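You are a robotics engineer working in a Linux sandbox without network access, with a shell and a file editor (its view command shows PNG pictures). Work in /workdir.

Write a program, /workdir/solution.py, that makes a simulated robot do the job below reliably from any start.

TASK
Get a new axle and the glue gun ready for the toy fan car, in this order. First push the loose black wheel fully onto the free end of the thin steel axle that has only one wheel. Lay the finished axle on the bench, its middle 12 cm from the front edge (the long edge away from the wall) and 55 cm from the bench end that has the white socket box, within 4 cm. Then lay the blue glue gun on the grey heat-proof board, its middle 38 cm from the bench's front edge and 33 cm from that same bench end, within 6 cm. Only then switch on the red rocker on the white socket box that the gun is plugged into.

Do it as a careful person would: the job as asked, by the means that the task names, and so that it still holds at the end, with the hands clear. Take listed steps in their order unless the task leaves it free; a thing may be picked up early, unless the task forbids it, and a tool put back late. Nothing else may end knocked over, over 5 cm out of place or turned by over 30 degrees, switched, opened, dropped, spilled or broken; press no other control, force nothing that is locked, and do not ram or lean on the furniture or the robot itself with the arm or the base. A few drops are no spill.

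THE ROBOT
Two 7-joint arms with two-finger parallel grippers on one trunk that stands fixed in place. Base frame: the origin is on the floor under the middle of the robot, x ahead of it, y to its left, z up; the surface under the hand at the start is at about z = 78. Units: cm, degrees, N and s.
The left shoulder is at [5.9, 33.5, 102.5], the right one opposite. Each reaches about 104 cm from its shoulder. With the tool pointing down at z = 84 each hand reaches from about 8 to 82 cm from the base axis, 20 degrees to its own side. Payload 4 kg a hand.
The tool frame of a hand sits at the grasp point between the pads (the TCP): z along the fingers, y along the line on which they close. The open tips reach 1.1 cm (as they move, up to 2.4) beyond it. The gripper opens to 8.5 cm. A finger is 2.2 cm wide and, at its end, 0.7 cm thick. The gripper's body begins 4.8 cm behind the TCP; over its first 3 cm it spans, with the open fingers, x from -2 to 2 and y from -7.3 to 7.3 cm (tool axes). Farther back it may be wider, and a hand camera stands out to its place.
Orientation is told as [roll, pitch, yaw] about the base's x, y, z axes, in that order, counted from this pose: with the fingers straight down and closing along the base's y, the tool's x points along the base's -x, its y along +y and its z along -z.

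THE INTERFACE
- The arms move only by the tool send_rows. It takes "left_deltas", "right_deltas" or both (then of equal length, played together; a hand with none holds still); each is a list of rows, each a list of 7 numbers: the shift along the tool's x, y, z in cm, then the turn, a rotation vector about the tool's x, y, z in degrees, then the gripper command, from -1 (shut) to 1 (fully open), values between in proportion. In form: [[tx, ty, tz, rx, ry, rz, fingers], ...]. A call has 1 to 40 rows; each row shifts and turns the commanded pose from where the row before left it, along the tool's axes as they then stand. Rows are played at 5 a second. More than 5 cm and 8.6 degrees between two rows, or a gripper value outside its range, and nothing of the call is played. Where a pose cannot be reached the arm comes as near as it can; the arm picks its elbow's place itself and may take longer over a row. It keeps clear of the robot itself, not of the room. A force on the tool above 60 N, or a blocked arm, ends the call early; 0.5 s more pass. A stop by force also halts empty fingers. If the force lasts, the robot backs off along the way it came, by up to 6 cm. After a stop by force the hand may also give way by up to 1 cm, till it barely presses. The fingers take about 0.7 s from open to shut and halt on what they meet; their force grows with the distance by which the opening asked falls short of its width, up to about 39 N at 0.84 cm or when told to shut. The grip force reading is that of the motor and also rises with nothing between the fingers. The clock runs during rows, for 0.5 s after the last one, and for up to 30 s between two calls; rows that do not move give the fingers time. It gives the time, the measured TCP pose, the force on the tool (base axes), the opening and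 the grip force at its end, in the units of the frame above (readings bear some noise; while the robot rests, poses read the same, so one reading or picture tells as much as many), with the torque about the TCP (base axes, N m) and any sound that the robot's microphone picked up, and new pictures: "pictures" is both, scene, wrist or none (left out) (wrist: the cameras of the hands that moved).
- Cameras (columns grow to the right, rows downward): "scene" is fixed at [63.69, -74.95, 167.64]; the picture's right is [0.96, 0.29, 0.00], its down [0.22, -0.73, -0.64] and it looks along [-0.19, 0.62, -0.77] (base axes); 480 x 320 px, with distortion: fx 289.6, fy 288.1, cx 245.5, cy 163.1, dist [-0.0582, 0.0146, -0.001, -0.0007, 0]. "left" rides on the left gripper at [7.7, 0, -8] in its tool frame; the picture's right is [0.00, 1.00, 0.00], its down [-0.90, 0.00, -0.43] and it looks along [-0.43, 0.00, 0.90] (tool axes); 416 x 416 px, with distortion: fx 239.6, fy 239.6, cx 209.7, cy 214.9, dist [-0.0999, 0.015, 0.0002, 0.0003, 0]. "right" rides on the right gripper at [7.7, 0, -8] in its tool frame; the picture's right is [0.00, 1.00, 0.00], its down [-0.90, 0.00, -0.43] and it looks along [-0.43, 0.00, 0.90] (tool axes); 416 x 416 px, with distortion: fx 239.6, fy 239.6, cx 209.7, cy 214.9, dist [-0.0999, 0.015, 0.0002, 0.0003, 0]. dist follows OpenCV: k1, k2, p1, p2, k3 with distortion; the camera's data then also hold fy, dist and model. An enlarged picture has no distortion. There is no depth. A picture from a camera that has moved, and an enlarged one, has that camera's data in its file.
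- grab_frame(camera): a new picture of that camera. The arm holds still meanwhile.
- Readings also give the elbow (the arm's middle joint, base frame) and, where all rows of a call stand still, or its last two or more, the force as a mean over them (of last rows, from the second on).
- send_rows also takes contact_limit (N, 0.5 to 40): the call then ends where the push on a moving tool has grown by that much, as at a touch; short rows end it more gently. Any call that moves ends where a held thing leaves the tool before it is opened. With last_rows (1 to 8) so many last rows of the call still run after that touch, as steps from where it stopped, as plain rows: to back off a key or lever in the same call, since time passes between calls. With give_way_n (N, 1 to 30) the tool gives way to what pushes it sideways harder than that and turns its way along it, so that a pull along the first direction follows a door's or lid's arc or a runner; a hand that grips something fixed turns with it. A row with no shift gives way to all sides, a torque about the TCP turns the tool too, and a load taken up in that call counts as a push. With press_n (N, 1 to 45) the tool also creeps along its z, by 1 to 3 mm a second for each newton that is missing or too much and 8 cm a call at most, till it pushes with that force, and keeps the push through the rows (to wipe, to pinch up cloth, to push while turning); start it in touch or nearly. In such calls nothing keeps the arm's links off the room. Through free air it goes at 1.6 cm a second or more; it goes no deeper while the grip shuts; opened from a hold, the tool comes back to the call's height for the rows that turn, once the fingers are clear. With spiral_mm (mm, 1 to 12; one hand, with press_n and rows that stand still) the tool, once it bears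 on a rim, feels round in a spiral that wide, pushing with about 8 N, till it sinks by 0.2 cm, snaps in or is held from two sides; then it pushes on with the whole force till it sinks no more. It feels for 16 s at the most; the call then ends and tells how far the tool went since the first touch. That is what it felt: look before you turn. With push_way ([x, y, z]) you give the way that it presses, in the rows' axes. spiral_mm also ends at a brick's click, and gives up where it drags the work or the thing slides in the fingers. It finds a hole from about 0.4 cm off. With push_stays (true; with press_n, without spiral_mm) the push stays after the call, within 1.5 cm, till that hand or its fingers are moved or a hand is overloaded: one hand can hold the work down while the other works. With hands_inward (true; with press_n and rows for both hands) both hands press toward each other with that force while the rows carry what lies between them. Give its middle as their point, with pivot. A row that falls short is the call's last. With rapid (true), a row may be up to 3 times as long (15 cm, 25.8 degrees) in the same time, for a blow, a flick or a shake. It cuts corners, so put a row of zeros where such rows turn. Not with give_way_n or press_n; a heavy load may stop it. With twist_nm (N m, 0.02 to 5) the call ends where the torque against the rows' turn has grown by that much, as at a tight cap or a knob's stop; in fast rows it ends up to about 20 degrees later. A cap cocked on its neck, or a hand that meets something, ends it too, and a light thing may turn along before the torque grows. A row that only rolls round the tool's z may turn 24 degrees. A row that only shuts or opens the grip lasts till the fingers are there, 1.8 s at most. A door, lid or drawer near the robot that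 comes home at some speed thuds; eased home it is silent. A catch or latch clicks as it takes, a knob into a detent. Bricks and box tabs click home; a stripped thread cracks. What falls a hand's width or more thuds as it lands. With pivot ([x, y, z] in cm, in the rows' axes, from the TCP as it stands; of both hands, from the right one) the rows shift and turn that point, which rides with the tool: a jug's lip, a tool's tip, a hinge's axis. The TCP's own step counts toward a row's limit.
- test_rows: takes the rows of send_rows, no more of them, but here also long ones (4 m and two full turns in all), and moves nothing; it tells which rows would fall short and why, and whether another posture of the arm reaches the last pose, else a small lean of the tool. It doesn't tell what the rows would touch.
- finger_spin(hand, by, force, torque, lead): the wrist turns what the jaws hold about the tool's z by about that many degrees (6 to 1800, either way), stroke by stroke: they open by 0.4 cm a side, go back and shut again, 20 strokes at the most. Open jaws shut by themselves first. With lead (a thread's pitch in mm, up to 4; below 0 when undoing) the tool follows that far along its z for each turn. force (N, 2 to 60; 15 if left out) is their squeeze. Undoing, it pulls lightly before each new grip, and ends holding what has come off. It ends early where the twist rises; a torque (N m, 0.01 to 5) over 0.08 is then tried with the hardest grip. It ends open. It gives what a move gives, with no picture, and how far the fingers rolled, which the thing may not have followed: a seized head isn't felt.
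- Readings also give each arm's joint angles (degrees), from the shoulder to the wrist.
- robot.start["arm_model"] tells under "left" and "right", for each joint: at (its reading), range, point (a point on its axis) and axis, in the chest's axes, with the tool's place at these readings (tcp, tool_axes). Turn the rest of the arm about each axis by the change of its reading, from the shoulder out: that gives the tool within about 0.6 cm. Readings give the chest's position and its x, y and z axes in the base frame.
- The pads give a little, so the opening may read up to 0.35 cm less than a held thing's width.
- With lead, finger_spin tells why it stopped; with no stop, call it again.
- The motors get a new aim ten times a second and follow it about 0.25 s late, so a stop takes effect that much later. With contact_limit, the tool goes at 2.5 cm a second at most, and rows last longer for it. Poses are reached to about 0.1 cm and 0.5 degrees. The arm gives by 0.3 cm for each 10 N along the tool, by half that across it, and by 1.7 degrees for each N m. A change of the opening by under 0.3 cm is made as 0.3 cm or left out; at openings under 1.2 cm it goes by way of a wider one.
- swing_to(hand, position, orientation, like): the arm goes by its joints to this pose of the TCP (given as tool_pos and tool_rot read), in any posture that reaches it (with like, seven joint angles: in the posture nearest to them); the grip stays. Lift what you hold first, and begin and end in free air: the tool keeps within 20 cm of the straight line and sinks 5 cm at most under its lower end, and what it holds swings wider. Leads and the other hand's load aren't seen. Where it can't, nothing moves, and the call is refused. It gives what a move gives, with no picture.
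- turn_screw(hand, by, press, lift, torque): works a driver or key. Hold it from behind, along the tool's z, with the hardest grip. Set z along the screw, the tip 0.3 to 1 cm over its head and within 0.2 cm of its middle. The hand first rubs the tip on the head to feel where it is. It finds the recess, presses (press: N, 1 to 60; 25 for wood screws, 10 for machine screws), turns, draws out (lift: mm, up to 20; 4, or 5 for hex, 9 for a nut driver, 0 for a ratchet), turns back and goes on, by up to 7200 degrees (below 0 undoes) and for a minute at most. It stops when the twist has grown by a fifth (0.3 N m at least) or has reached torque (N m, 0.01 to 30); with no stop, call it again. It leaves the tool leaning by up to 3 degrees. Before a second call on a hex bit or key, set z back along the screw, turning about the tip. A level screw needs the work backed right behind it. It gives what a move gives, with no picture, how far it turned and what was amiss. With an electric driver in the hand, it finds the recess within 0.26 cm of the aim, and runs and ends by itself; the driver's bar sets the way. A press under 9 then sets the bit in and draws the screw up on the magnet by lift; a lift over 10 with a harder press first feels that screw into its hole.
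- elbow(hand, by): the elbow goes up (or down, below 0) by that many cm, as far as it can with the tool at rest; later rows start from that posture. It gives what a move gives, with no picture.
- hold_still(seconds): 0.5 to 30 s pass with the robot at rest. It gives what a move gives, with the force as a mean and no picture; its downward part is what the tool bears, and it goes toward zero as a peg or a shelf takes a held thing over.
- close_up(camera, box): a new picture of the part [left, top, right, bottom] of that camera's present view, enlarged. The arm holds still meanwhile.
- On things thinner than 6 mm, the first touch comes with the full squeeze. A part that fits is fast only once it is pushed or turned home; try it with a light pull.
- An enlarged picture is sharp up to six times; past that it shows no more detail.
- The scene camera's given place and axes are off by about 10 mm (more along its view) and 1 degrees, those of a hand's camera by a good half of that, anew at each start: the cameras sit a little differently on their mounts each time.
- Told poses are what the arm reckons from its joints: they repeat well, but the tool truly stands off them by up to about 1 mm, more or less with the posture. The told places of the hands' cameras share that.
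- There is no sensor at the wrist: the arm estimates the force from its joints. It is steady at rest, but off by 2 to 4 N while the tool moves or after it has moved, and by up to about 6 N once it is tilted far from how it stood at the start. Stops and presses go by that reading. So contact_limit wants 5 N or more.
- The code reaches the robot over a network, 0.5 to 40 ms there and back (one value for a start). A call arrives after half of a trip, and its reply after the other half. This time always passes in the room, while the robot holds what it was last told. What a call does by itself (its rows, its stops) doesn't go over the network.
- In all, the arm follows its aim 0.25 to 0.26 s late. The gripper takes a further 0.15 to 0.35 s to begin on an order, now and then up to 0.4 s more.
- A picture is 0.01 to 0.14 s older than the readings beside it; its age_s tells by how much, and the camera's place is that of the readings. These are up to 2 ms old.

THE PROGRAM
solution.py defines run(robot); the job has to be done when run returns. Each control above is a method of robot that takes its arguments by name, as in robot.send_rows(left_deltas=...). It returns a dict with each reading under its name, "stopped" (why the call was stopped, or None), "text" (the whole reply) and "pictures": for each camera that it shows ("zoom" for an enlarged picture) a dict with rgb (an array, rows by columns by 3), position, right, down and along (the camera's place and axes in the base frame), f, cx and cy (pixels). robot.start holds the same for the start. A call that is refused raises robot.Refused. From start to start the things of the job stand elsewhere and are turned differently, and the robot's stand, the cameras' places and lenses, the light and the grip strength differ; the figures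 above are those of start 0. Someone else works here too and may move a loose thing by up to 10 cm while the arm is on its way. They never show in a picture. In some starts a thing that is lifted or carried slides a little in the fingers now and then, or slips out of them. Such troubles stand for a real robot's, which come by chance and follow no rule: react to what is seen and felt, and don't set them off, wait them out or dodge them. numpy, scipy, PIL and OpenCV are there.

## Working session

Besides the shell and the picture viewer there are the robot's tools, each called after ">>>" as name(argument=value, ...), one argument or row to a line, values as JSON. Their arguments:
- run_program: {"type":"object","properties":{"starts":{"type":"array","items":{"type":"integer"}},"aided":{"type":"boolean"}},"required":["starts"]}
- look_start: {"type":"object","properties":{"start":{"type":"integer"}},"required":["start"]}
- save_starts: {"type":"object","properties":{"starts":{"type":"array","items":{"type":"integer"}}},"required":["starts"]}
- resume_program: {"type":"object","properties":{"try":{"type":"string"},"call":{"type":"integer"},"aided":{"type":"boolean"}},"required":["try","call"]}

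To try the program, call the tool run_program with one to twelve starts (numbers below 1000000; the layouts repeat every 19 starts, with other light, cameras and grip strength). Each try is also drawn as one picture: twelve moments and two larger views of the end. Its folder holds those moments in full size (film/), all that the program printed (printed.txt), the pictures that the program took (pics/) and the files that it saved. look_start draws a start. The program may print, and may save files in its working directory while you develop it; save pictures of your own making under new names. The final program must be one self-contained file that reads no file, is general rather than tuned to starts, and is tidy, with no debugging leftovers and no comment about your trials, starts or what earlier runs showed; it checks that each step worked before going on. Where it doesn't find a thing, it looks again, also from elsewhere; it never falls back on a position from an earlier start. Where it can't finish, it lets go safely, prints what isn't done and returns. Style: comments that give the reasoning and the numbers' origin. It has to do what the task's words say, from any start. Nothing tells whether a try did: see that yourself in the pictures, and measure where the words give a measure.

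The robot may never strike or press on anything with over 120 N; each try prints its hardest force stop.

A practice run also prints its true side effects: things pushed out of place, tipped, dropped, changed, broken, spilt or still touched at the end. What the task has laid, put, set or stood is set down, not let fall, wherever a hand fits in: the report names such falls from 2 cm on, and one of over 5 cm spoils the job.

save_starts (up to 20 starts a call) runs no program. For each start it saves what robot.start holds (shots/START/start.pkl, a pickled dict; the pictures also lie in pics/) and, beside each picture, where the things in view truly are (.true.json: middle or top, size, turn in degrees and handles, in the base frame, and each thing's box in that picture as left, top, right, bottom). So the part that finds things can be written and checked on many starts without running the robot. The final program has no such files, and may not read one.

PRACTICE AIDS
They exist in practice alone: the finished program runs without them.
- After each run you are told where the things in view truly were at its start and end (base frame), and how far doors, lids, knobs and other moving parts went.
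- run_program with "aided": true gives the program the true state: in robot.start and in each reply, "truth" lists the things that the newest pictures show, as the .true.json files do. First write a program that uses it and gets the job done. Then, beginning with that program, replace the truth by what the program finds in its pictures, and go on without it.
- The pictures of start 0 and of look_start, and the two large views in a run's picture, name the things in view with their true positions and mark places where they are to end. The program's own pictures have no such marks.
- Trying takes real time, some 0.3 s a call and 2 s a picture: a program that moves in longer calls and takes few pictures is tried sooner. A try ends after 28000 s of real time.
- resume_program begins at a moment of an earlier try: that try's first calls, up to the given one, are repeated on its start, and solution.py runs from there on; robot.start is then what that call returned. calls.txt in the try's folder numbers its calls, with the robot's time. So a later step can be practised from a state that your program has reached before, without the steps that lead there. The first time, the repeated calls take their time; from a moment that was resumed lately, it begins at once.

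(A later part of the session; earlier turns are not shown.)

View /workdir/dev/m_scene_a.png

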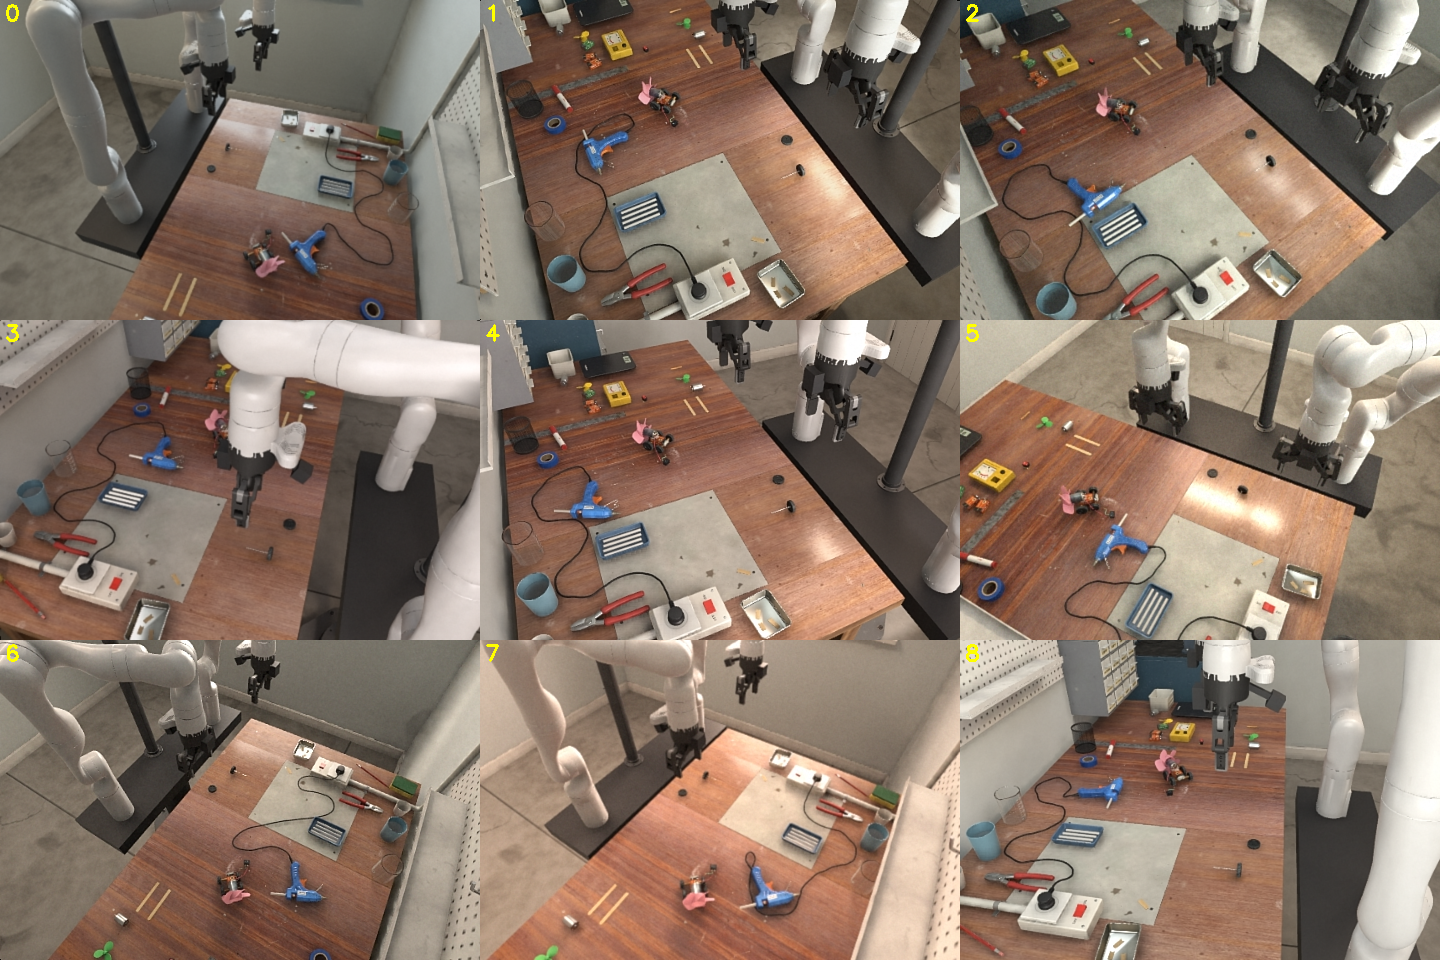

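View /workdir/dev/m_scene_b.png

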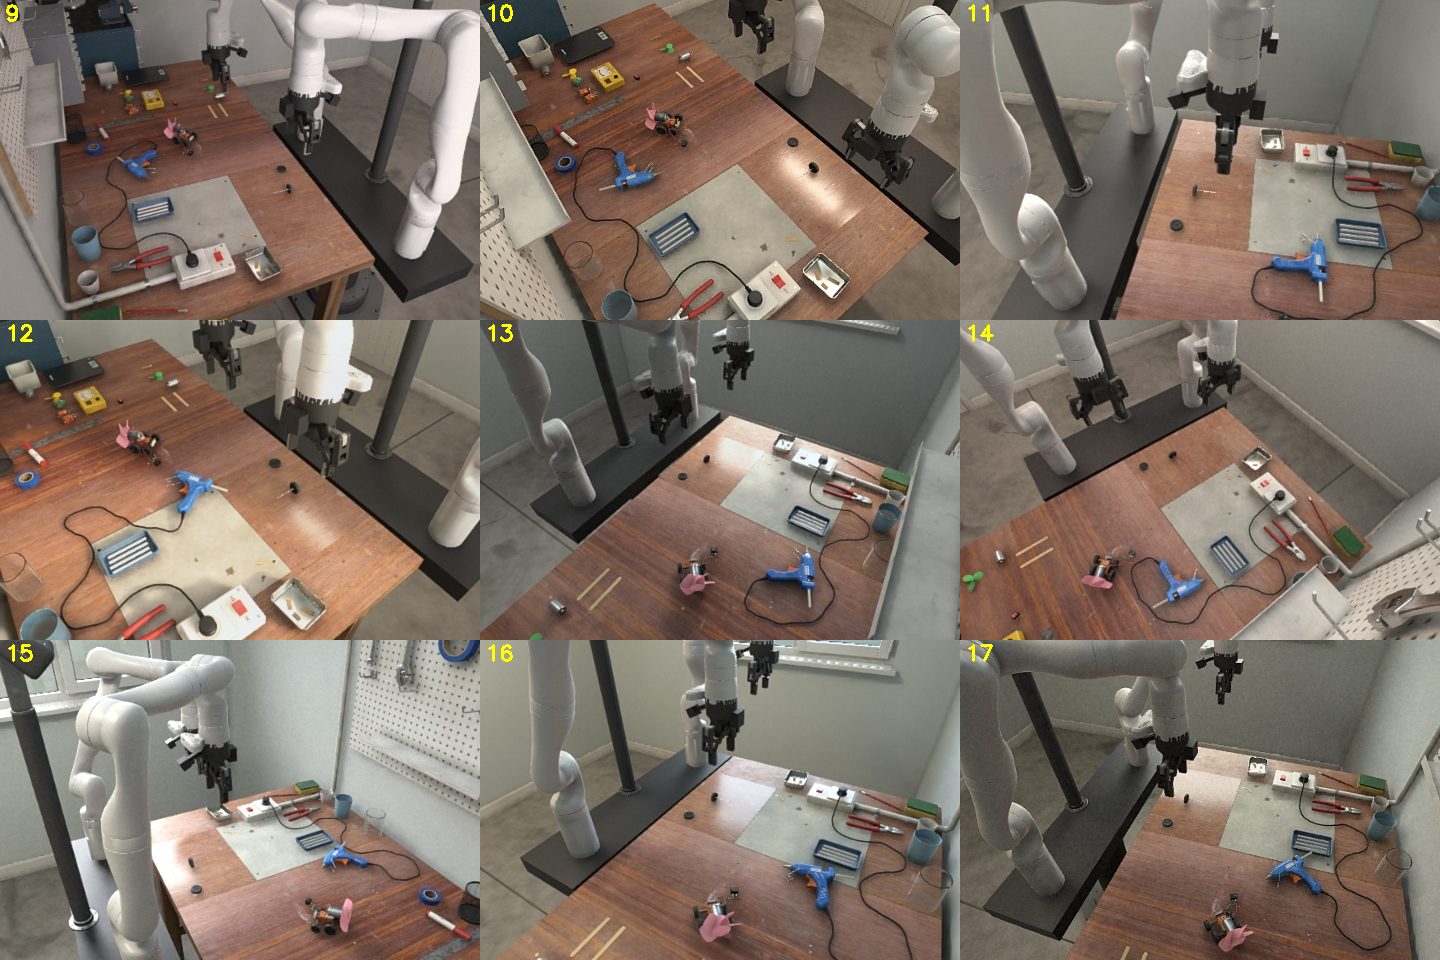

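```bash
cd /workdir; cat > dev/base.py <<'E'
import numpy as np, cv2, pickle
from scipy.spatial.transform import Rotation as Rot
R0=np.diag([-1.,1.,-1.])
def rpy2R(rpy): return Rot.from_euler('xyz',rpy,degrees=True).as_matrix()@R0
def R2rpy(R): return Rot.from_matrix(R@R0).as_euler('xyz',degrees=True)
class Bot:
    def __init__(s,robot):
        s.r=robot; s.last=robot.start; s.grip={'left':1.,'right':1.}; s.n=0
    def pose(s,h): return np.array(s.last[h+'_tool_pos'],float), rpy2R(s.last[h+'_tool_rot'])
    def rows(s,h,p,R,g=None,step=4.5,turn=8.,n=None):
        p0,Ra=s.pose(h); p=np.array(p,float)
        if g is None: g=s.grip[h]
        rv=Rot.from_matrix(Ra.T@R).as_rotvec(degrees=True)
        if n is None: n=int(max(1,np.ceil(np.linalg.norm(p-p0)/step),np.ceil(np.linalg.norm(rv)/turn)))
        out=[];Rc=Ra
        for i in range(n):
            out.append([*map(float,Rc.T@(p-p0)/n),*map(float,rv/n),float(g)])
            Rc=Rc@Rot.from_rotvec(rv/n,degrees=True).as_matrix()
        return out
    def go(s,h,p,R,g=None,step=4.5,turn=8.,**k):
        rows=s.rows(h,p,R,g,step,turn)
        if g is not None: s.grip[h]=g
        for i in range(0,len(rows),40):
            s.last=s.r.send_rows(**{h+'_deltas':rows[i:i+40]},**k)
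        print(h,'->',np.round(p,2),np.round(R2rpy(R),1),'at',s.last[h+'_tool_pos'],s.last[h+'_tool_rot'],'F',s.last[h+'_force'],'gap',s.last[h+'_finger_gap'],'stop',s.last['stopped'],'j',s.last[h+'_joint angles'])
        return s.last
def project(c,P):
    P=np.atleast_2d(np.array(P,float))-c['position']
    x=P@c['right']/(P@c['along']); y=P@c['down']/(P@c['along'])
    d=c.get('dist')
    if d is not None:
        r2=x*x+y*y; k=1+d[0]*r2+d[1]*r2*r2+d[4]*r2**3
        x,y=x*k+2*d[2]*x*y+d[3]*(r2+2*x*x), y*k+d[2]*(r2+2*y*y)+2*d[3]*x*y
    return np.c_[c['f']*x+c['cx'],c.get('fy',c['f'])*y+c['cy']]
E
cat dev/base.py > solution.py; cat >> solution.py <<'E'
def run(robot):
    b=Bot(robot)
    def zoom(cam,P,w):
        r=robot.grab_frame(camera=cam); c=r['pictures'][cam]
        u,v=project(c,P)[0]
        r=robot.close_up(camera=cam,box=[int(u-w),int(v-w),int(u+w),int(v+w)])
        print(r['text']); z=r['pictures']['zoom']; print({k:(v if k!='rgb' else v.shape) for k,v in z.items()})
    b.go('right',[33,-7,88],R0)
    zoom('right',[29,-7,79],45)
    b.go('right',[40,-25,100],R0)
    b.go('left',[38,5,88],R0)
    zoom('left',[34.8,5,79.8],70)
    b.go('left',[36,12,90],rpy2R([0,0,90]))
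    zoom('left',[34.8,5,79.8],70)
    b.go('left',[64,25,92],R0)
    zoom('left',[64.4,25,81.5],60)
    b.go('right',[75,-30,96],R0)
    zoom('right',[75,-30,80],100)
    print(b.last['text'])
E
```

```text
(no output)
```

>>> run_program(
  starts=[0],
  aided=true,
)

```text
start 0: the program ran to its end; ended at 15 s after 16 calls; force stops 0; side effects: none; picture: runs/002_start0/film.png
truly, at the start (base frame, cm): big wheel set middle [34.8, 5.0, 79.8], turned -90.0 degrees; bench front strip top [34.0, -35.0, 78.0], turned -90.0 degrees; hot glue gun middle [75.0, -30.2, 79.3], turned -39.0 degrees; grey heat-proof board top [59.0, 7.0, 78.0], turned -90.0 degrees; red socket switch middle [64.4, 25.0, 81.3], turned to -11.0 degrees (shut -11.0, open 11.0); lolly stick offcut middle [52.5, 18.0, 78.1], turned -40.0 degrees; offcut tin middle [53.5, 31.0, 79.4], turned -84.0 degrees; lolly stick offcut middle [54.5, 29.5, 78.2], turned -120.0 degrees; big pull-off wheel middle [29.0, -7.0, 78.5], turned -90.0 degrees; lolly stick offcut middle [52.2, 33.0, 78.2], turned -70.0 degrees; lolly stick offcut middle [55.0, 32.5, 78.2], turned -85.0 degrees; glue gun plug middle [72.0, 24.3, 82.4], turned 0.0 degrees
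truly, at the end (base frame, cm): bench front strip top [34.0, -35.0, 78.0], turned -90.0 degrees; hot glue gun middle [75.0, -30.2, 79.3], turned -39.0 degrees; grey heat-proof board top [59.0, 7.0, 78.0], turned -90.0 degrees; red socket switch middle [64.4, 25.0, 81.3], turned to -11.0 degrees (shut -11.0, open 11.0); glue gun plug middle [72.0, 24.3, 82.4], turned 0.0 degrees; glue gun trigger middle [72.8, -30.9, 79.4], turned to -0.0 degrees (shut 0.0, open 26.0); lolly stick offcut middle [54.5, 29.5, 78.2], turned -120.0 degrees; glue gun wire stand middle [76.4, -35.2, 79.4], turned to 0.0 degrees (shut -18.0, open 50.0); offcut tin middle [53.5, 31.0, 79.4], turned -84.0 degrees; lolly stick offcut middle [55.0, 32.5, 78.2], turned -85.0 degrees; loaded glue stick middle [65.5, -30.0, 79.4], slid to 0.0 (shut 0.0, open 7.4); lolly stick offcut middle [52.5, 18.0, 78.1], turned -40.0 degrees; lolly stick offcut middle [52.2, 33.0, 78.2], turned -70.0 degrees; pink car propeller middle [61.0, -40.9, 83.1], turned to -0.0 degrees (shut 0.0, open 360.0); red motor wire middle [58.7, -33.3, 81.0]; fan car middle [57.4, -38.3, 82.0], turned -139.0 degrees
truly, parts that move: red socket switch turns from -11 (shut) to 11 (open) degrees: -11 at the start, -11 to -11 on the way, -11 at the end; wired switch rocker turns from -12 (shut) to 12 (open) degrees: -12 at the start, -12 to -12 on the way, -12 at the end; front car wheels turns from 0 (shut) to 360 (open) degrees: -0.1 at the start, -0.1 to -0.1 on the way, -0.1 at the end; rear car wheels turns from 0 (shut) to 360 (open) degrees: -0.1 at the start, -0.1 to -0.1 on the way, -0.1 at the end; pink car propeller turns from 0 (shut) to 360 (open) degrees: -0 at the start, -0 to -0 on the way, -0 at the end; loaded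 glue stick slides from 0 (shut) to 74 (open) mm: 0 at the start, 0 to 0 on the way, 0 at the end; glue gun trigger turns from 0 (shut) to 26 (open) degrees: -0 at the start, -0 to -0 on the way, -0 at the end; glue gun wire stand turns from -18 (shut) to 50 (open) degrees: 0 at the start, 0 to 0 on the way, 0 at the end
, 0.2, 0.0] F [1.6, 0.1, 1.1] gap 8.51 stop None j [17.1, 32.1, -35.2, 103.9, 23.0, 51.6, 117.2]
2.88 times; it has an f, cx and cy of its own
{'position': array([30.19,  5.02, 95.83]), 'right': array([0.0012, 1.    , 0.0045]), 'down': array([ 0.9035, -0.0031,  0.4287]), 'along': array([ 0.4287,  0.0035, -0.9035]), 'f': 690.3, 'cx': 213.1, 'cy': 327.5, 'age_s': 0.043, 'rgb': (416, 416, 3)}
left -> [36 12 90] [ 0.  0. 90.] at [36.06, 12.06, 90.0] [-0.2, 0.2, 89.9] F [0.7, -0.1, -0.5] gap 8.51 stop None j [23.1, 19.6, -14.7, 113.8, 6.5, 47.1, 48.6]
2.73 times; it has an f, cx and cy of its own
{'position': array([36.04,  4.41, 97.97]), 'right': array([-1.0e+00, -9.0e-04, -4.1e-03]), 'down': array([-0.0025,  0.9038,  0.4278]), 'along': array([ 0.0034,  0.4278, -0.9038]), 'f': 654.5, 'cx': 156.8, 'cy': 505.9, 'age_s': 0.04, 'rgb': (416, 416, 3)}
left -> [64 25 92] [0. 0. 0.] at [64.01, 24.98, 91.91] [-0.1, 0.2, 0.2] F [0.6, 0.5, 0.9] gap 8.51 stop None j [-6.6, 47.1, -31.0, 64.7, 23.0, 74.0, 157.4]
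3.42 times; it has an f, cx and cy of its own
{'position': array([56.3 , 25.01, 99.84]), 'right': array([-0.0051,  1.    ,  0.0011]), 'down': array([0.9036, 0.004 , 0.4285]), 'along': array([ 0.4285,  0.0032, -0.9036]), 'f': 819.0, 'cx': 210.4, 'cy': 232.3, 'age_s': 0.028, 'rgb': (416, 416, 3)}
right -> [ 75 -30  96] [0. 0. 0.] at [75.02, -29.87, 96.03] [0.1, -0.1, 0.1] F [-0.3, 1.0, -0.8] gap 8.51 stop None j [0.7, 67.3, -26.1, 9.4, 24.7, 104.1, 175.2]
1.98 times; it has an f, cx and cy of its own
{'position': array([ 67.34, -29.86, 103.92]), 'right': array([-0.0025,  1.    ,  0.0024]), 'down': array([0.9016, 0.0012, 0.4326]), 'along': array([ 0.4326,  0.0032, -0.9016]), 'f': 473.6, 'cx': 213.8, 'cy': 280.4, 'age_s': 0.017, 'rgb': (416, 416, 3)}
time: 15.1
left_tool_pos: [63.99, 25.01, 92.03]
left_tool_rot: [-0.1, 0.2, 0.2]
left_force: [-0.3, 1.7, 0.3]
left_torque: [-0.38, 0.08, -0.03]
left_finger_gap: 8.51
left_gripper_force: 0.1
left_joint angles: [-6.6, 47.1, -31.0, 64.6, 22.9, 74.1, 157.5]
left_elbow: [36.3, 37.09, 131.4]
right_tool_pos: [75.02, -29.87, 96.03]
right_tool_rot: [0.1, -0.1, 0.1]
right_force: [-0.3, 1.0, -0.8]
right_torque: [-0.08, 0.11, 0.17]
right_finger_gap: 8.51
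right_gripper_force: 0.0
right_joint angles: [0.7, 67.3, -26.1, 9.4, 24.7, 104.1, 175.2]
right_elbow: [44.69, -33.11, 118.99]
right joints allow a turn about the tool's z of: [350.0, 0.0]
chest position: [0.0, 0.01, 102.5]
chest axes: [[1.0, 0.0, 0.0], [0.0, 1.0, 0.0], [0.0, 0.0, 1.0]]
```

```bash
cd /workdir; ls -R runs/002_start0; cat runs/002_start0/calls.txt; head -c 1500 runs/002_start0/printed.txt; cat > dev/m.py <<'E'
import cv2,numpy as np,sys,os
out=sys.argv[1]; cols=int(sys.argv[2]); fs=sys.argv[3:]
ims=[cv2.imread(f) for f in fs]
H=max(i.shape[0] for i in ims);W=max(i.shape[1] for i in ims)
o=[]
for f,i in zip(fs,ims):
    c=np.zeros((H,W,3),np.uint8);c[:i.shape[0],:i.shape[1]]=i
    lab='/'.join([p for p in f.split('/') if p not in('runs','pics','shots')])
    cv2.putText(c,lab[-38:],(3,12),0,0.42,(0,255,255),1);o.append(c)
while len(o)%cols:o.append(o[0]*0)
cv2.imwrite(out,np.vstack([np.hstack(o[i:i+cols]) for i in range(0,len(o),cols)]))
E
python3 dev/m.py dev/v.png 4 runs/002_start0/pics/*.png
```

```text
runs/002_start0:
calls.txt
film
film.png
pics
printed.txt
solution.py

runs/002_start0/film:
00_0s.png
01_0s.png
02_6s.png
03_6s.png
04_6s.png
05_6s.png
06_12s.png
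07_12s.png
08_12s.png
09_12s.png
10_15s.png
11_15s.png

runs/002_start0/pics:
000_left.json
000_left.png
000_right.json
000_right.png
000_scene.json
000_scene.png
002_right.json
002_right.png
003_zoom.json
003_zoom.png
007_left.json
007_left.png
008_zoom.json
008_zoom.png
010_left.json
010_left.png
011_zoom.json
011_zoom.png
014_left.json
014_left.png
015_zoom.json
015_zoom.png
017_right.json
017_right.png
018_zoom.json
018_zoom.png
1 2.0 s send_rows
2 2.0 s grab_frame
3 2.0 s close_up
4 4.0 s send_rows
5 5.9 s send_rows
6 5.9 s grab_frame
7 6.0 s close_up
8 8.9 s send_rows
9 9.0 s grab_frame
10 9.0 s close_up
11 12.0 s send_rows
12 12.0 s grab_frame
13 12.1 s close_up
14 15.1 s send_rows
15 15.2 s grab_frame
16 15.2 s close_up
right -> [33 -7 88] [0. 0. 0.] at [32.91, -7.01, 88.02] [-0.1, 0.0, -0.1] F [-0.5, -0.5, -1.5] gap 8.51 stop None j [39.0, 22.0, -6.4, 114.0, 3.5, 44.2, 132.6]
4.51 times; it has an f, cx and cy of its own
{'position': array([25.24, -7.05, 95.86]), 'right': array([ 1.4e-03,  1.0e+00, -1.0e-04]), 'down': array([ 0.9025, -0.0013,  0.4307]), 'along': array([ 4.307e-01, -6.000e-04, -9.025e-01]), 'f': 1081.3, 'cx': 206.8, 'cy': 465.3, 'age_s': 0.039, 'rgb': (416, 416, 3)}
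right -> [ 40 -25 100] [0. 0. 0.] at [40.07, -25.1, 99.95] [0.1, 0.0, -0.1] F [-0.1, -1.3, -0.8] gap 8.51 stop None j [11.6, 8.8, -1.3, 105.9, 0.1, 65.2, 166.9]
left -> [38  5 88] [0. 0. 0.] at [37.89, 4.99, 87.91] [0.2, 0.2, 0.0] F [1.6, 0.1, 1.1] gap 8.51 stop None j [17.1, 32.1, -35.2, 103.9, 23.0, 51.6, 117.2]
2.88 times; it has an f, cx and cy of its own
{'position': array([30.19,  5.02, 95.83]), 'right': array([0.0012, 1.    , 0.0045]), 'down': array([ 0.9035, -0.0031,  0.4287]), 'along': array([ 0.4287,  0.0035, -0.9035]), 'f': 690.3, 'cx': 213.1, 'cy': 327.5, 'age_s': 0.043, 'rgb': (416, 416, 3)}
left -> [36 12 90] [ 0.  0. 90.] at [36.06, 12.06, 90.0] [-0.2, 0.2, 89.9] F [0.7, -0.1, -0.5] gap 8.51 stop None j [23.1, 19.6, -14.7, 113.8, 6.5, 47.1, 48.6]
2.73 times; it has an f, cx and cy of its own
{'position': array([36.04,  4.41, 97.97]), 'right': array([-1.0e+00, -9.0e-04, -4.1e-03]), 'down': array([-0.0025,  0.9038,  0.4278]), 'along': array([ 0.0034,  0.4278, -0.9038]), 'f': 654.5, 'cx': 156.8, 'cy':
```

View /workdir/dev/v.png

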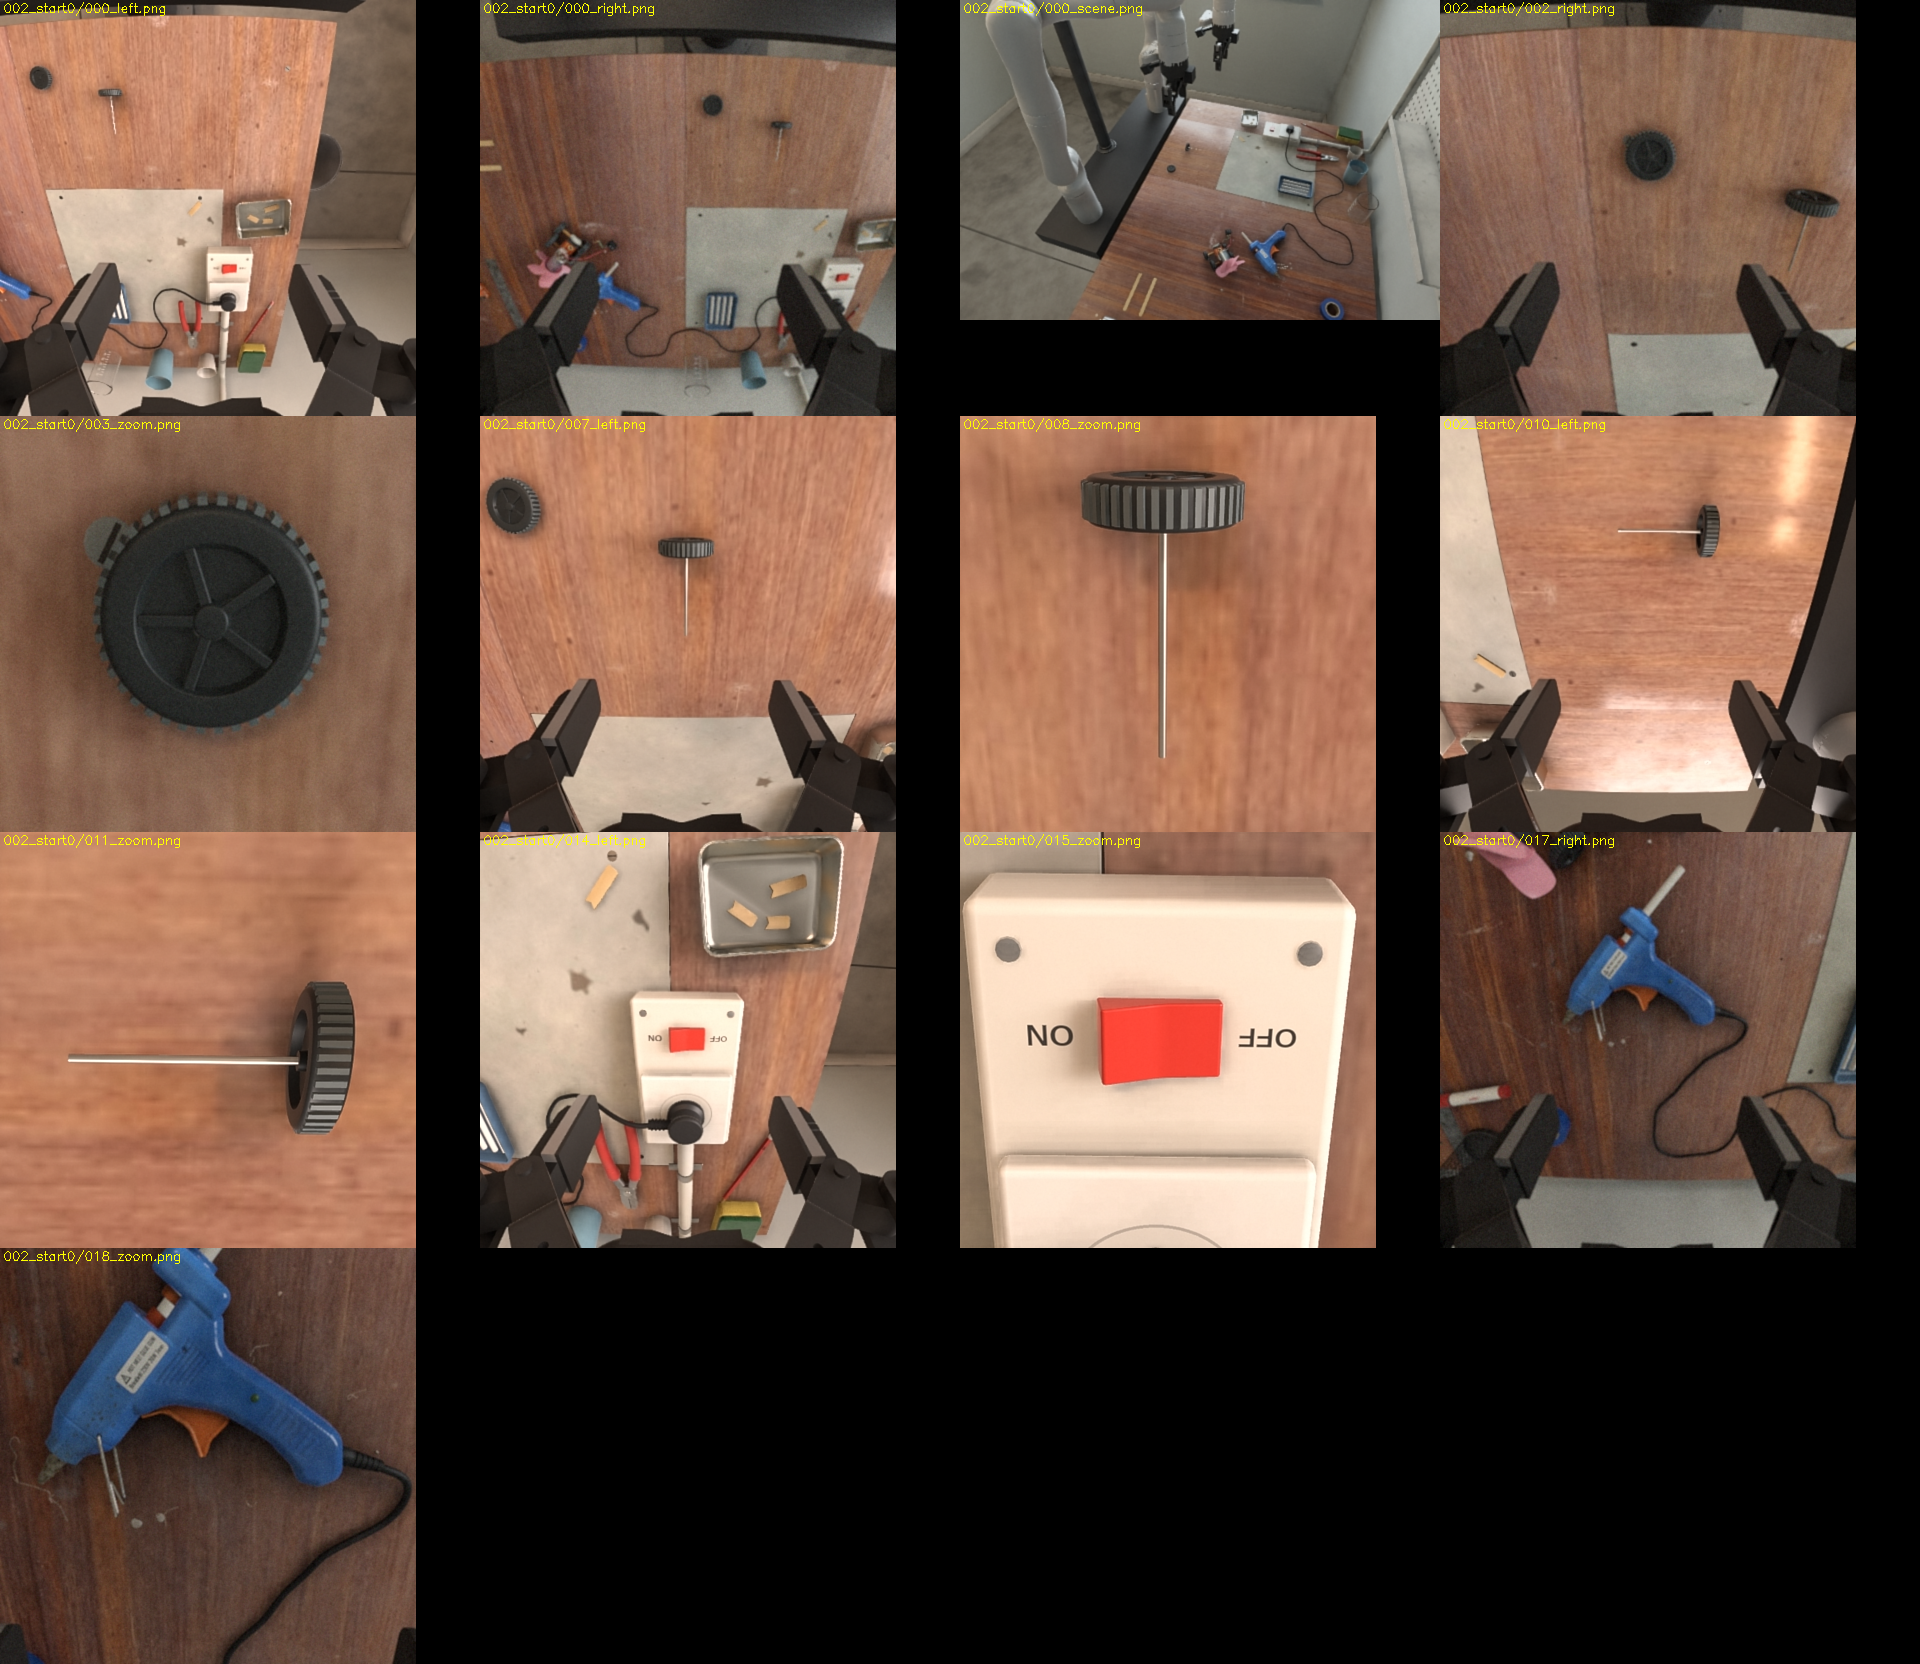

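```bash
cd /workdir; cat >> dev/base.py <<'E'
CAM_P=np.array([7.7,0,-8.]); CAM_AL=np.array([-0.43,0,0.903])
def zoom(robot,cam,P,w,c=None):
    if c is None: c=robot.grab_frame(camera=cam)['pictures'][cam]
    u,v=project(c,P)[0]
    u=np.clip(u,w,416-w); v=np.clip(v,w,416-w)
    r=robot.close_up(camera=cam,box=[int(u-w),int(v-w),int(u+w),int(v+w)])
    return r['pictures']['zoom']
def truth(r,*names):
    for t in r.get('truth',[]):
        if any(n in t['name'] for n in names): print('   TRUE',{k:v for k,v in t.items() if k not in('box',)})
E
cat dev/base.py > solution.py; cat >> solution.py <<'E'
def run(robot):
    b=Bot(robot)
    print(type(robot.start['truth']))
    b.go('left',[45,25,105],R0)
    b.go('right',[33,-7,84],R0)
    zoom(robot,'right',[29,-7,79],45)
    zoom(robot,'right',[29,-7,79],15)
    b.go('right',[29,-7,84],R0,g=0.3)
    b.go('right',[29,-7,80.5],R0,step=2)
    b.go('right',[29,-7,80.5],R0,g=-1)
    print(b.last['text'])
    zoom(robot,'right',[29,-7,79],45)
    b.go('right',[35,-10,100],R0)
    b.go('right',[45,-8,105],rpy2R([90,0,0]))
    b.go('left',[45,8,105],rpy2R([-90,0,0]))
    zoom(robot,'left',[45,-6,105],45)
    zoom(robot,'left',[45,-6,105],15)
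    truth(robot.grab_frame(camera='left'),'wheel')
E
```

```text
(no output)
```

>>> run_program(
  starts=[0],
  aided=true,
)

```text
start 0: the program ran to its end; ended at 15 s after 19 calls; force stops 0; side effects: wheel set/wheel is still touched; picture: runs/003_start0/film.png
truly, at the start (base frame, cm): big wheel set middle [34.8, 5.0, 79.8], turned -90.0 degrees; bench front strip top [34.0, -35.0, 78.0], turned -90.0 degrees; hot glue gun middle [75.0, -30.2, 79.3], turned -39.0 degrees; grey heat-proof board top [59.0, 7.0, 78.0], turned -90.0 degrees; red socket switch middle [64.4, 25.0, 81.3], turned to -11.0 degrees (shut -11.0, open 11.0); lolly stick offcut middle [52.5, 18.0, 78.1], turned -40.0 degrees; offcut tin middle [53.5, 31.0, 79.4], turned -84.0 degrees; lolly stick offcut middle [54.5, 29.5, 78.2], turned -120.0 degrees; big pull-off wheel middle [29.0, -7.0, 78.5], turned -90.0 degrees; lolly stick offcut middle [52.2, 33.0, 78.2], turned -70.0 degrees; lolly stick offcut middle [55.0, 32.5, 78.2], turned -85.0 degrees; glue gun plug middle [72.0, 24.3, 82.4], turned 0.0 degrees
truly, at the end (base frame, cm): bench front strip top [34.0, -35.0, 78.0], turned -90.0 degrees; hot glue gun middle [75.0, -30.2, 79.3], turned -39.0 degrees; grey heat-proof board top [59.0, 7.0, 78.0], turned -90.0 degrees; red socket switch middle [64.4, 25.0, 81.3], turned to -11.0 degrees (shut -11.0, open 11.0); big pull-off wheel middle [44.9, -5.9, 104.9], turned -133.0 degrees; lolly stick offcut middle [52.5, 18.0, 78.1], turned -40.0 degrees; wired rocker switch middle [57.7, -28.2, 78.7], turned -151.0 degrees; offcut tin middle [53.5, 31.0, 79.4], turned -84.0 degrees; lolly stick offcut middle [52.2, 33.0, 78.2], turned -70.0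 degrees; lolly stick offcut middle [55.0, 32.5, 78.2], turned -85.0 degrees; battery clip middle [55.3, -35.1, 80.6], turned -139.0 degrees; glue gun plug middle [72.0, 24.3, 82.4], turned 0.0 degrees; front car wheels middle [55.4, -36.3, 79.4], turned to -0.1 degrees (shut 0.0, open 360.0); loaded glue stick middle [65.5, -30.0, 79.4], slid to 0.0 (shut 0.0, open 7.4); fan car middle [57.4, -38.3, 82.0], turned -139.0 degrees; glue stick middle [77.2, -4.7, 78.6], turned 0.0 degrees
truly, parts that move: red socket switch turns from -11 (shut) to 11 (open) degrees: -11 at the start, -11 to -11 on the way, -11 at the end; wired switch rocker turns from -12 (shut) to 12 (open) degrees: -12 at the start, -12 to -12 on the way, -12 at the end; front car wheels turns from 0 (shut) to 360 (open) degrees: -0.1 at the start, -0.1 to -0.1 on the way, -0.1 at the end; loaded glue stick slides from 0 (shut) to 74 (open) mm: 0 at the start, 0 to 0 on the way, 0 at the end; rear car wheels turns from 0 (shut) to 360 (open) degrees: -0.1 at the start, -0.1 to -0.1 on the way, -0.1 at the end
t [33.01, -7.0, 84.0] [-0.1, 0.1, 0.0] F [0.3, -1.9, -1.7] gap 8.51 stop None j [39.5, 26.8, -5.6, 116.6, 4.3, 36.9, 132.0]
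right -> [29 -7 84] [0. 0. 0.] at [29.04, -6.99, 84.02] [0.0, 0.0, 0.0] F [0.3, -2.2, -0.2] gap 5.52 stop None j [43.4, 24.2, -6.4, 121.7, 4.6, 34.4, 126.9]
right -> [29.  -7.  80.5] [0. 0. 0.] at [28.99, -6.98, 80.51] [-0.1, 0.1, -0.1] F [-1.2, 0.1, -0.3] gap 5.52 stop None j [44.0, 29.1, -5.7, 123.6, 6.1, 27.7, 125.5]
right -> [29.  -7.  80.5] [0. 0. 0.] at [28.99, -7.01, 80.51] [0.1, -0.5, 0.0] F [-0.8, -0.6, -1.0] gap 3.61 stop None j [44.5, 28.8, -5.4, 124.1, 6.5, 26.9, 125.0]
time: 6.9
left_tool_pos: [44.99, 24.97, 104.99]
left_tool_rot: [0.0, 0.1, 0.0]
left_force: [1.2, -0.5, 0.2]
left_torque: [0.05, 0.33, -0.01]
left_finger_gap: 8.51
left_gripper_force: 0.0
left_joint angles: [-15.7, 16.1, -35.8, 90.2, 9.6, 76.9, 158.8]
left_elbow: [16.71, 36.7, 143.0]
right_tool_pos: [28.99, -7.01, 80.51]
right_tool_rot: [0.1, -0.5, 0.0]
right_force: [-0.8, -0.6, -1.0]
right_torque: [0.05, 0.11, 0.03]
right_finger_gap: 3.61
right_gripper_force: 38.6
right_joint angles: [44.5, 28.8, -5.4, 124.1, 6.5, 26.9, 125.0]
right_elbow: [20.81, -19.2, 139.4]
right joints allow a turn about the tool's z of: [360.0, -110.0]
chest position: [0.0, 0.01, 102.5]
chest axes: [[1.0, 0.0, 0.0], [0.0, 1.0, 0.0], [0.0, 0.0, 1.0]]
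right -> [ 35 -10 100] [0. 0. 0.] at [35.13, -10.09, 100.0] [0.1, 0.1, 0.0] F [-0.4, -1.2, -1.2] gap 3.61 stop None j [32.0, 11.7, -7.1, 102.4, 1.4, 66.0, 140.5]
right -> [ 45  -8 105] [90.  0.  0.] at [44.97, -7.93, 104.98] [90.2, 0.1, 0.1] F [-0.8, 1.2, -3.0] gap 3.61 stop None j [-52.1, 90.1, -92.3, 115.4, 3.0, 26.8, 175.4]
left -> [ 45   8 105] [-90.   0.   0.] at [44.97, 8.06, 105.06] [-90.1, -0.1, -0.1] F [3.0, 0.4, 0.2] gap 8.51 stop None j [-52.3, 90.1, -92.5, 115.3, 3.2, 27.1, 175.3]
   TRUE {'name': 'big wheel set', 'centre': [34.8, 5.0, 79.8], 'size': [3.6, 3.6, 6.9], 'yaw': -90.0, 'tilt': 90, 'foot_top_z': [78.0, 81.6]}
   TRUE {'name': 'big pull-off wheel', 'centre': [44.9, -6.0, 104.9], 'size': [3.6, 3.6, 1.0], 'yaw': -133.0, 'tilt': 90, 'foot_top_z': [103.1, 106.7]}
   TRUE {'name': 'front car wheels', 'centre': [55.4, -36.3, 79.4], 'moves': 'turns', 'axis': [0.75, 0.66, 0.0], 'pivot': [55.9, -35.8, 79.4], 'now': -0.1, 'shut_open': [0.0, 360.0]}
   TRUE {'name': 'rear car wheels', 'centre': [58.4, -38.9, 79.8], 'moves': 'turns', 'axis': [0.75, 0.66, 0.0], 'pivot': [58.5, -38.8, 79.8], 'now': -0.1, 'shut_open': [0.0, 360.0]}
```

```bash
cd /workdir; python3 dev/m.py dev/v.png 4 $(ls runs/003_start0/pics/*.png | tail -n +4 | grep -v -e 003_right | head -12)
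```

```text
(no output)
```

View /workdir/dev/v.png

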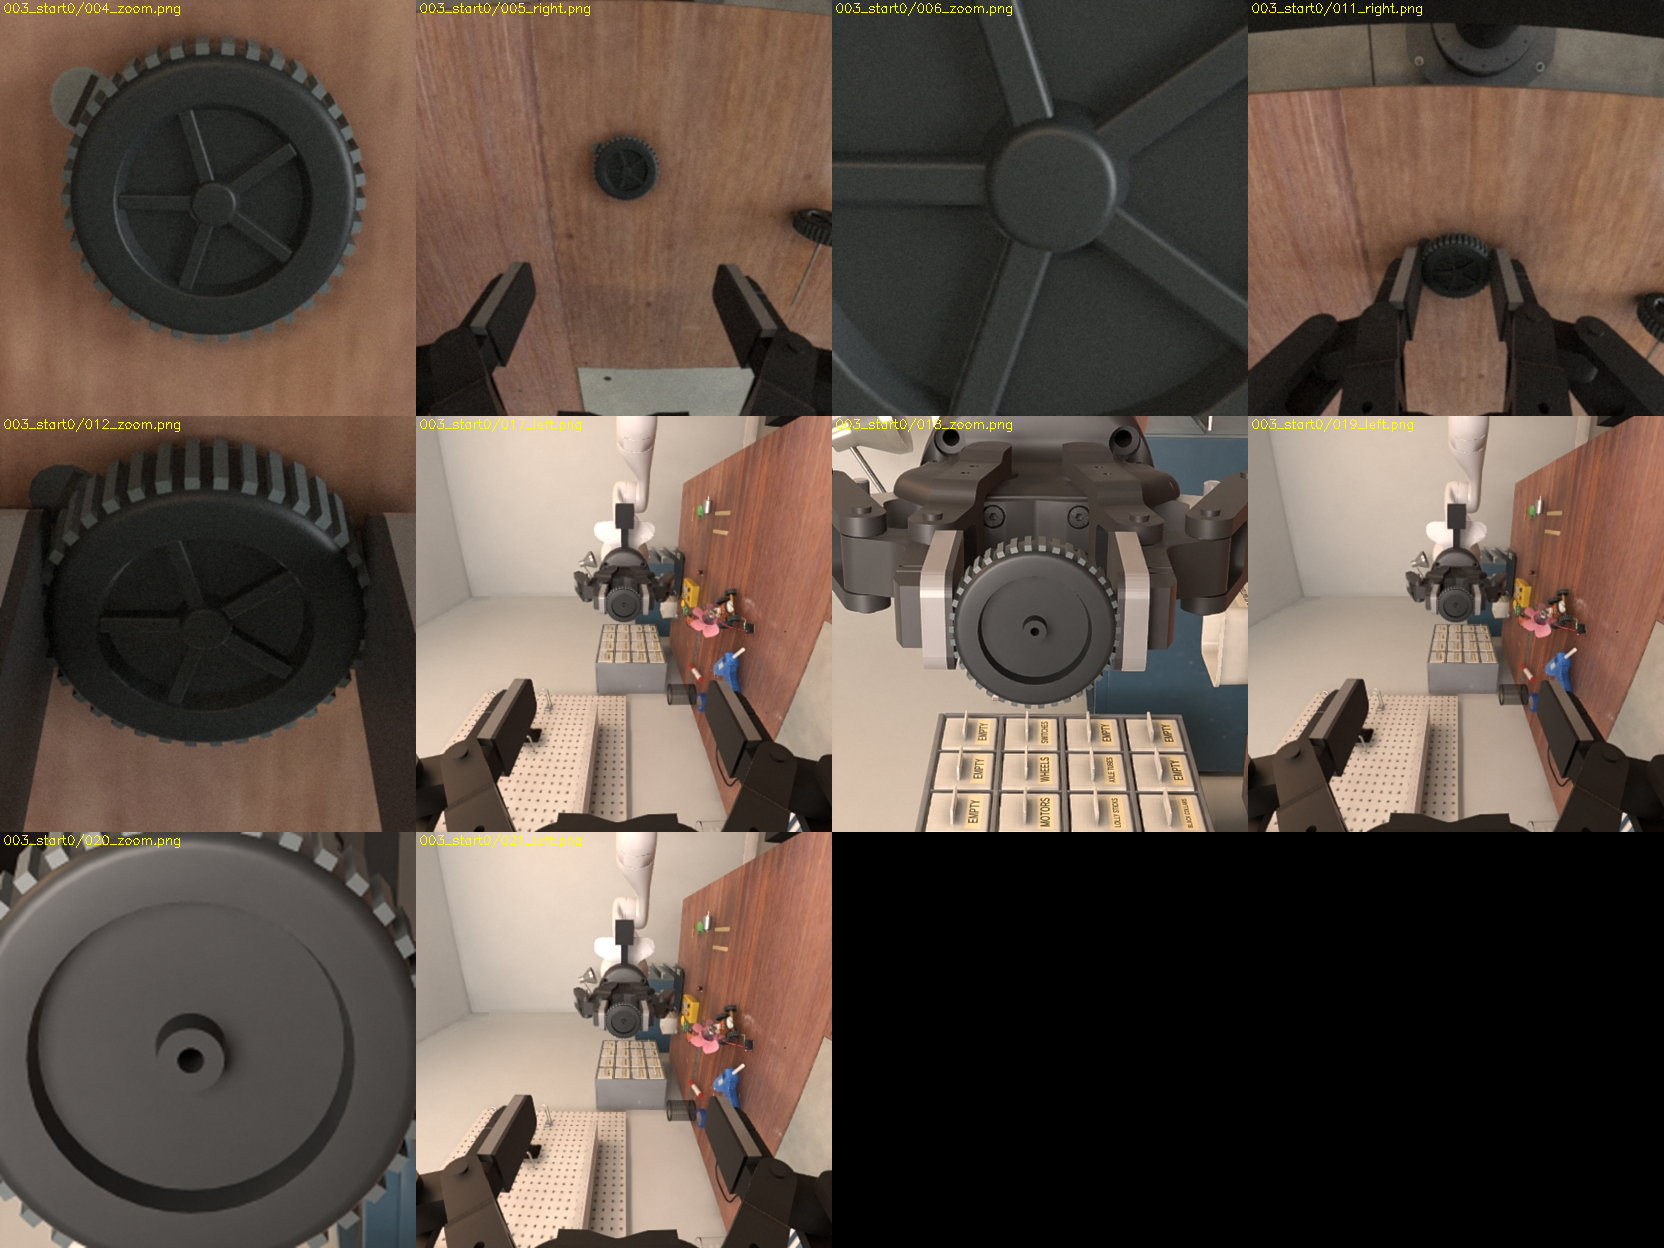

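```bash
cd /workdir; cat >> dev/base.py <<'E'
def frame(z,x):
    z=np.array(z,float);z/=np.linalg.norm(z);x=np.array(x,float);x-=z*(x@z);x/=np.linalg.norm(x)
    return np.c_[x,np.cross(z,x),z]
def T(r,name):
    for t in r.get('truth',[]):
        if t['name']==name: return t
E
cat dev/base.py > solution.py; cat >> solution.py <<'E'
def run(robot):
    b=Bot(robot)
    w=np.array(T(robot.start,'big pull-off wheel')['centre']); a=np.array(T(robot.start,'big wheel set')['centre'])-[2.95,0,0]
    b.go('right',[38,-32,105],R0)
    b.go('left',[w[0],w[1],88],rpy2R([0,0,30]),g=0.3)
    b.go('left',[w[0],w[1],80.45],rpy2R([0,0,30]),step=2)
    b.go('left',[w[0],w[1],80.45],rpy2R([0,0,30]),g=-1)
    b.go('left',[w[0],w[1],85],rpy2R([0,0,30]))
    b.go('left',[38,27,88],rpy2R([0,0,0]))
    b.go('right',[a[0],a[1],88],R0,g=0.3)
    b.go('right',[a[0],a[1],81.0],R0,step=2)
    b.go('right',[a[0],a[1],81.0],R0,g=-1)
    b.go('right',[a[0],a[1],85.0],R0)
    truth(robot.grab_frame(camera='right'),'big')
    al=np.radians(35); d=np.array([0,np.cos(al),np.sin(al)])
    RA=frame([0,np.sin(al),-np.cos(al)],-d); RW=frame(-d,[-1,0,0])
    c=np.array([38,-5,84.])
    b.go('right',c+[0,0,1],rpy2R([0,0,90]))
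    b.go('right',c-1.2*RA[:,2],RA)
    tip=c+6.4*d
    for s in (8,3,0.6):
        b.go('left',tip+d*(s+2.45),RW)
        zoom(robot,'right',tip+d*s/2,35)
        zoom(robot,'left',tip+d*s/2,50)
    truth(robot.grab_frame(camera='left'),'big')
    robot.grab_frame(camera='scene')
E
```

```text
(no output)
```

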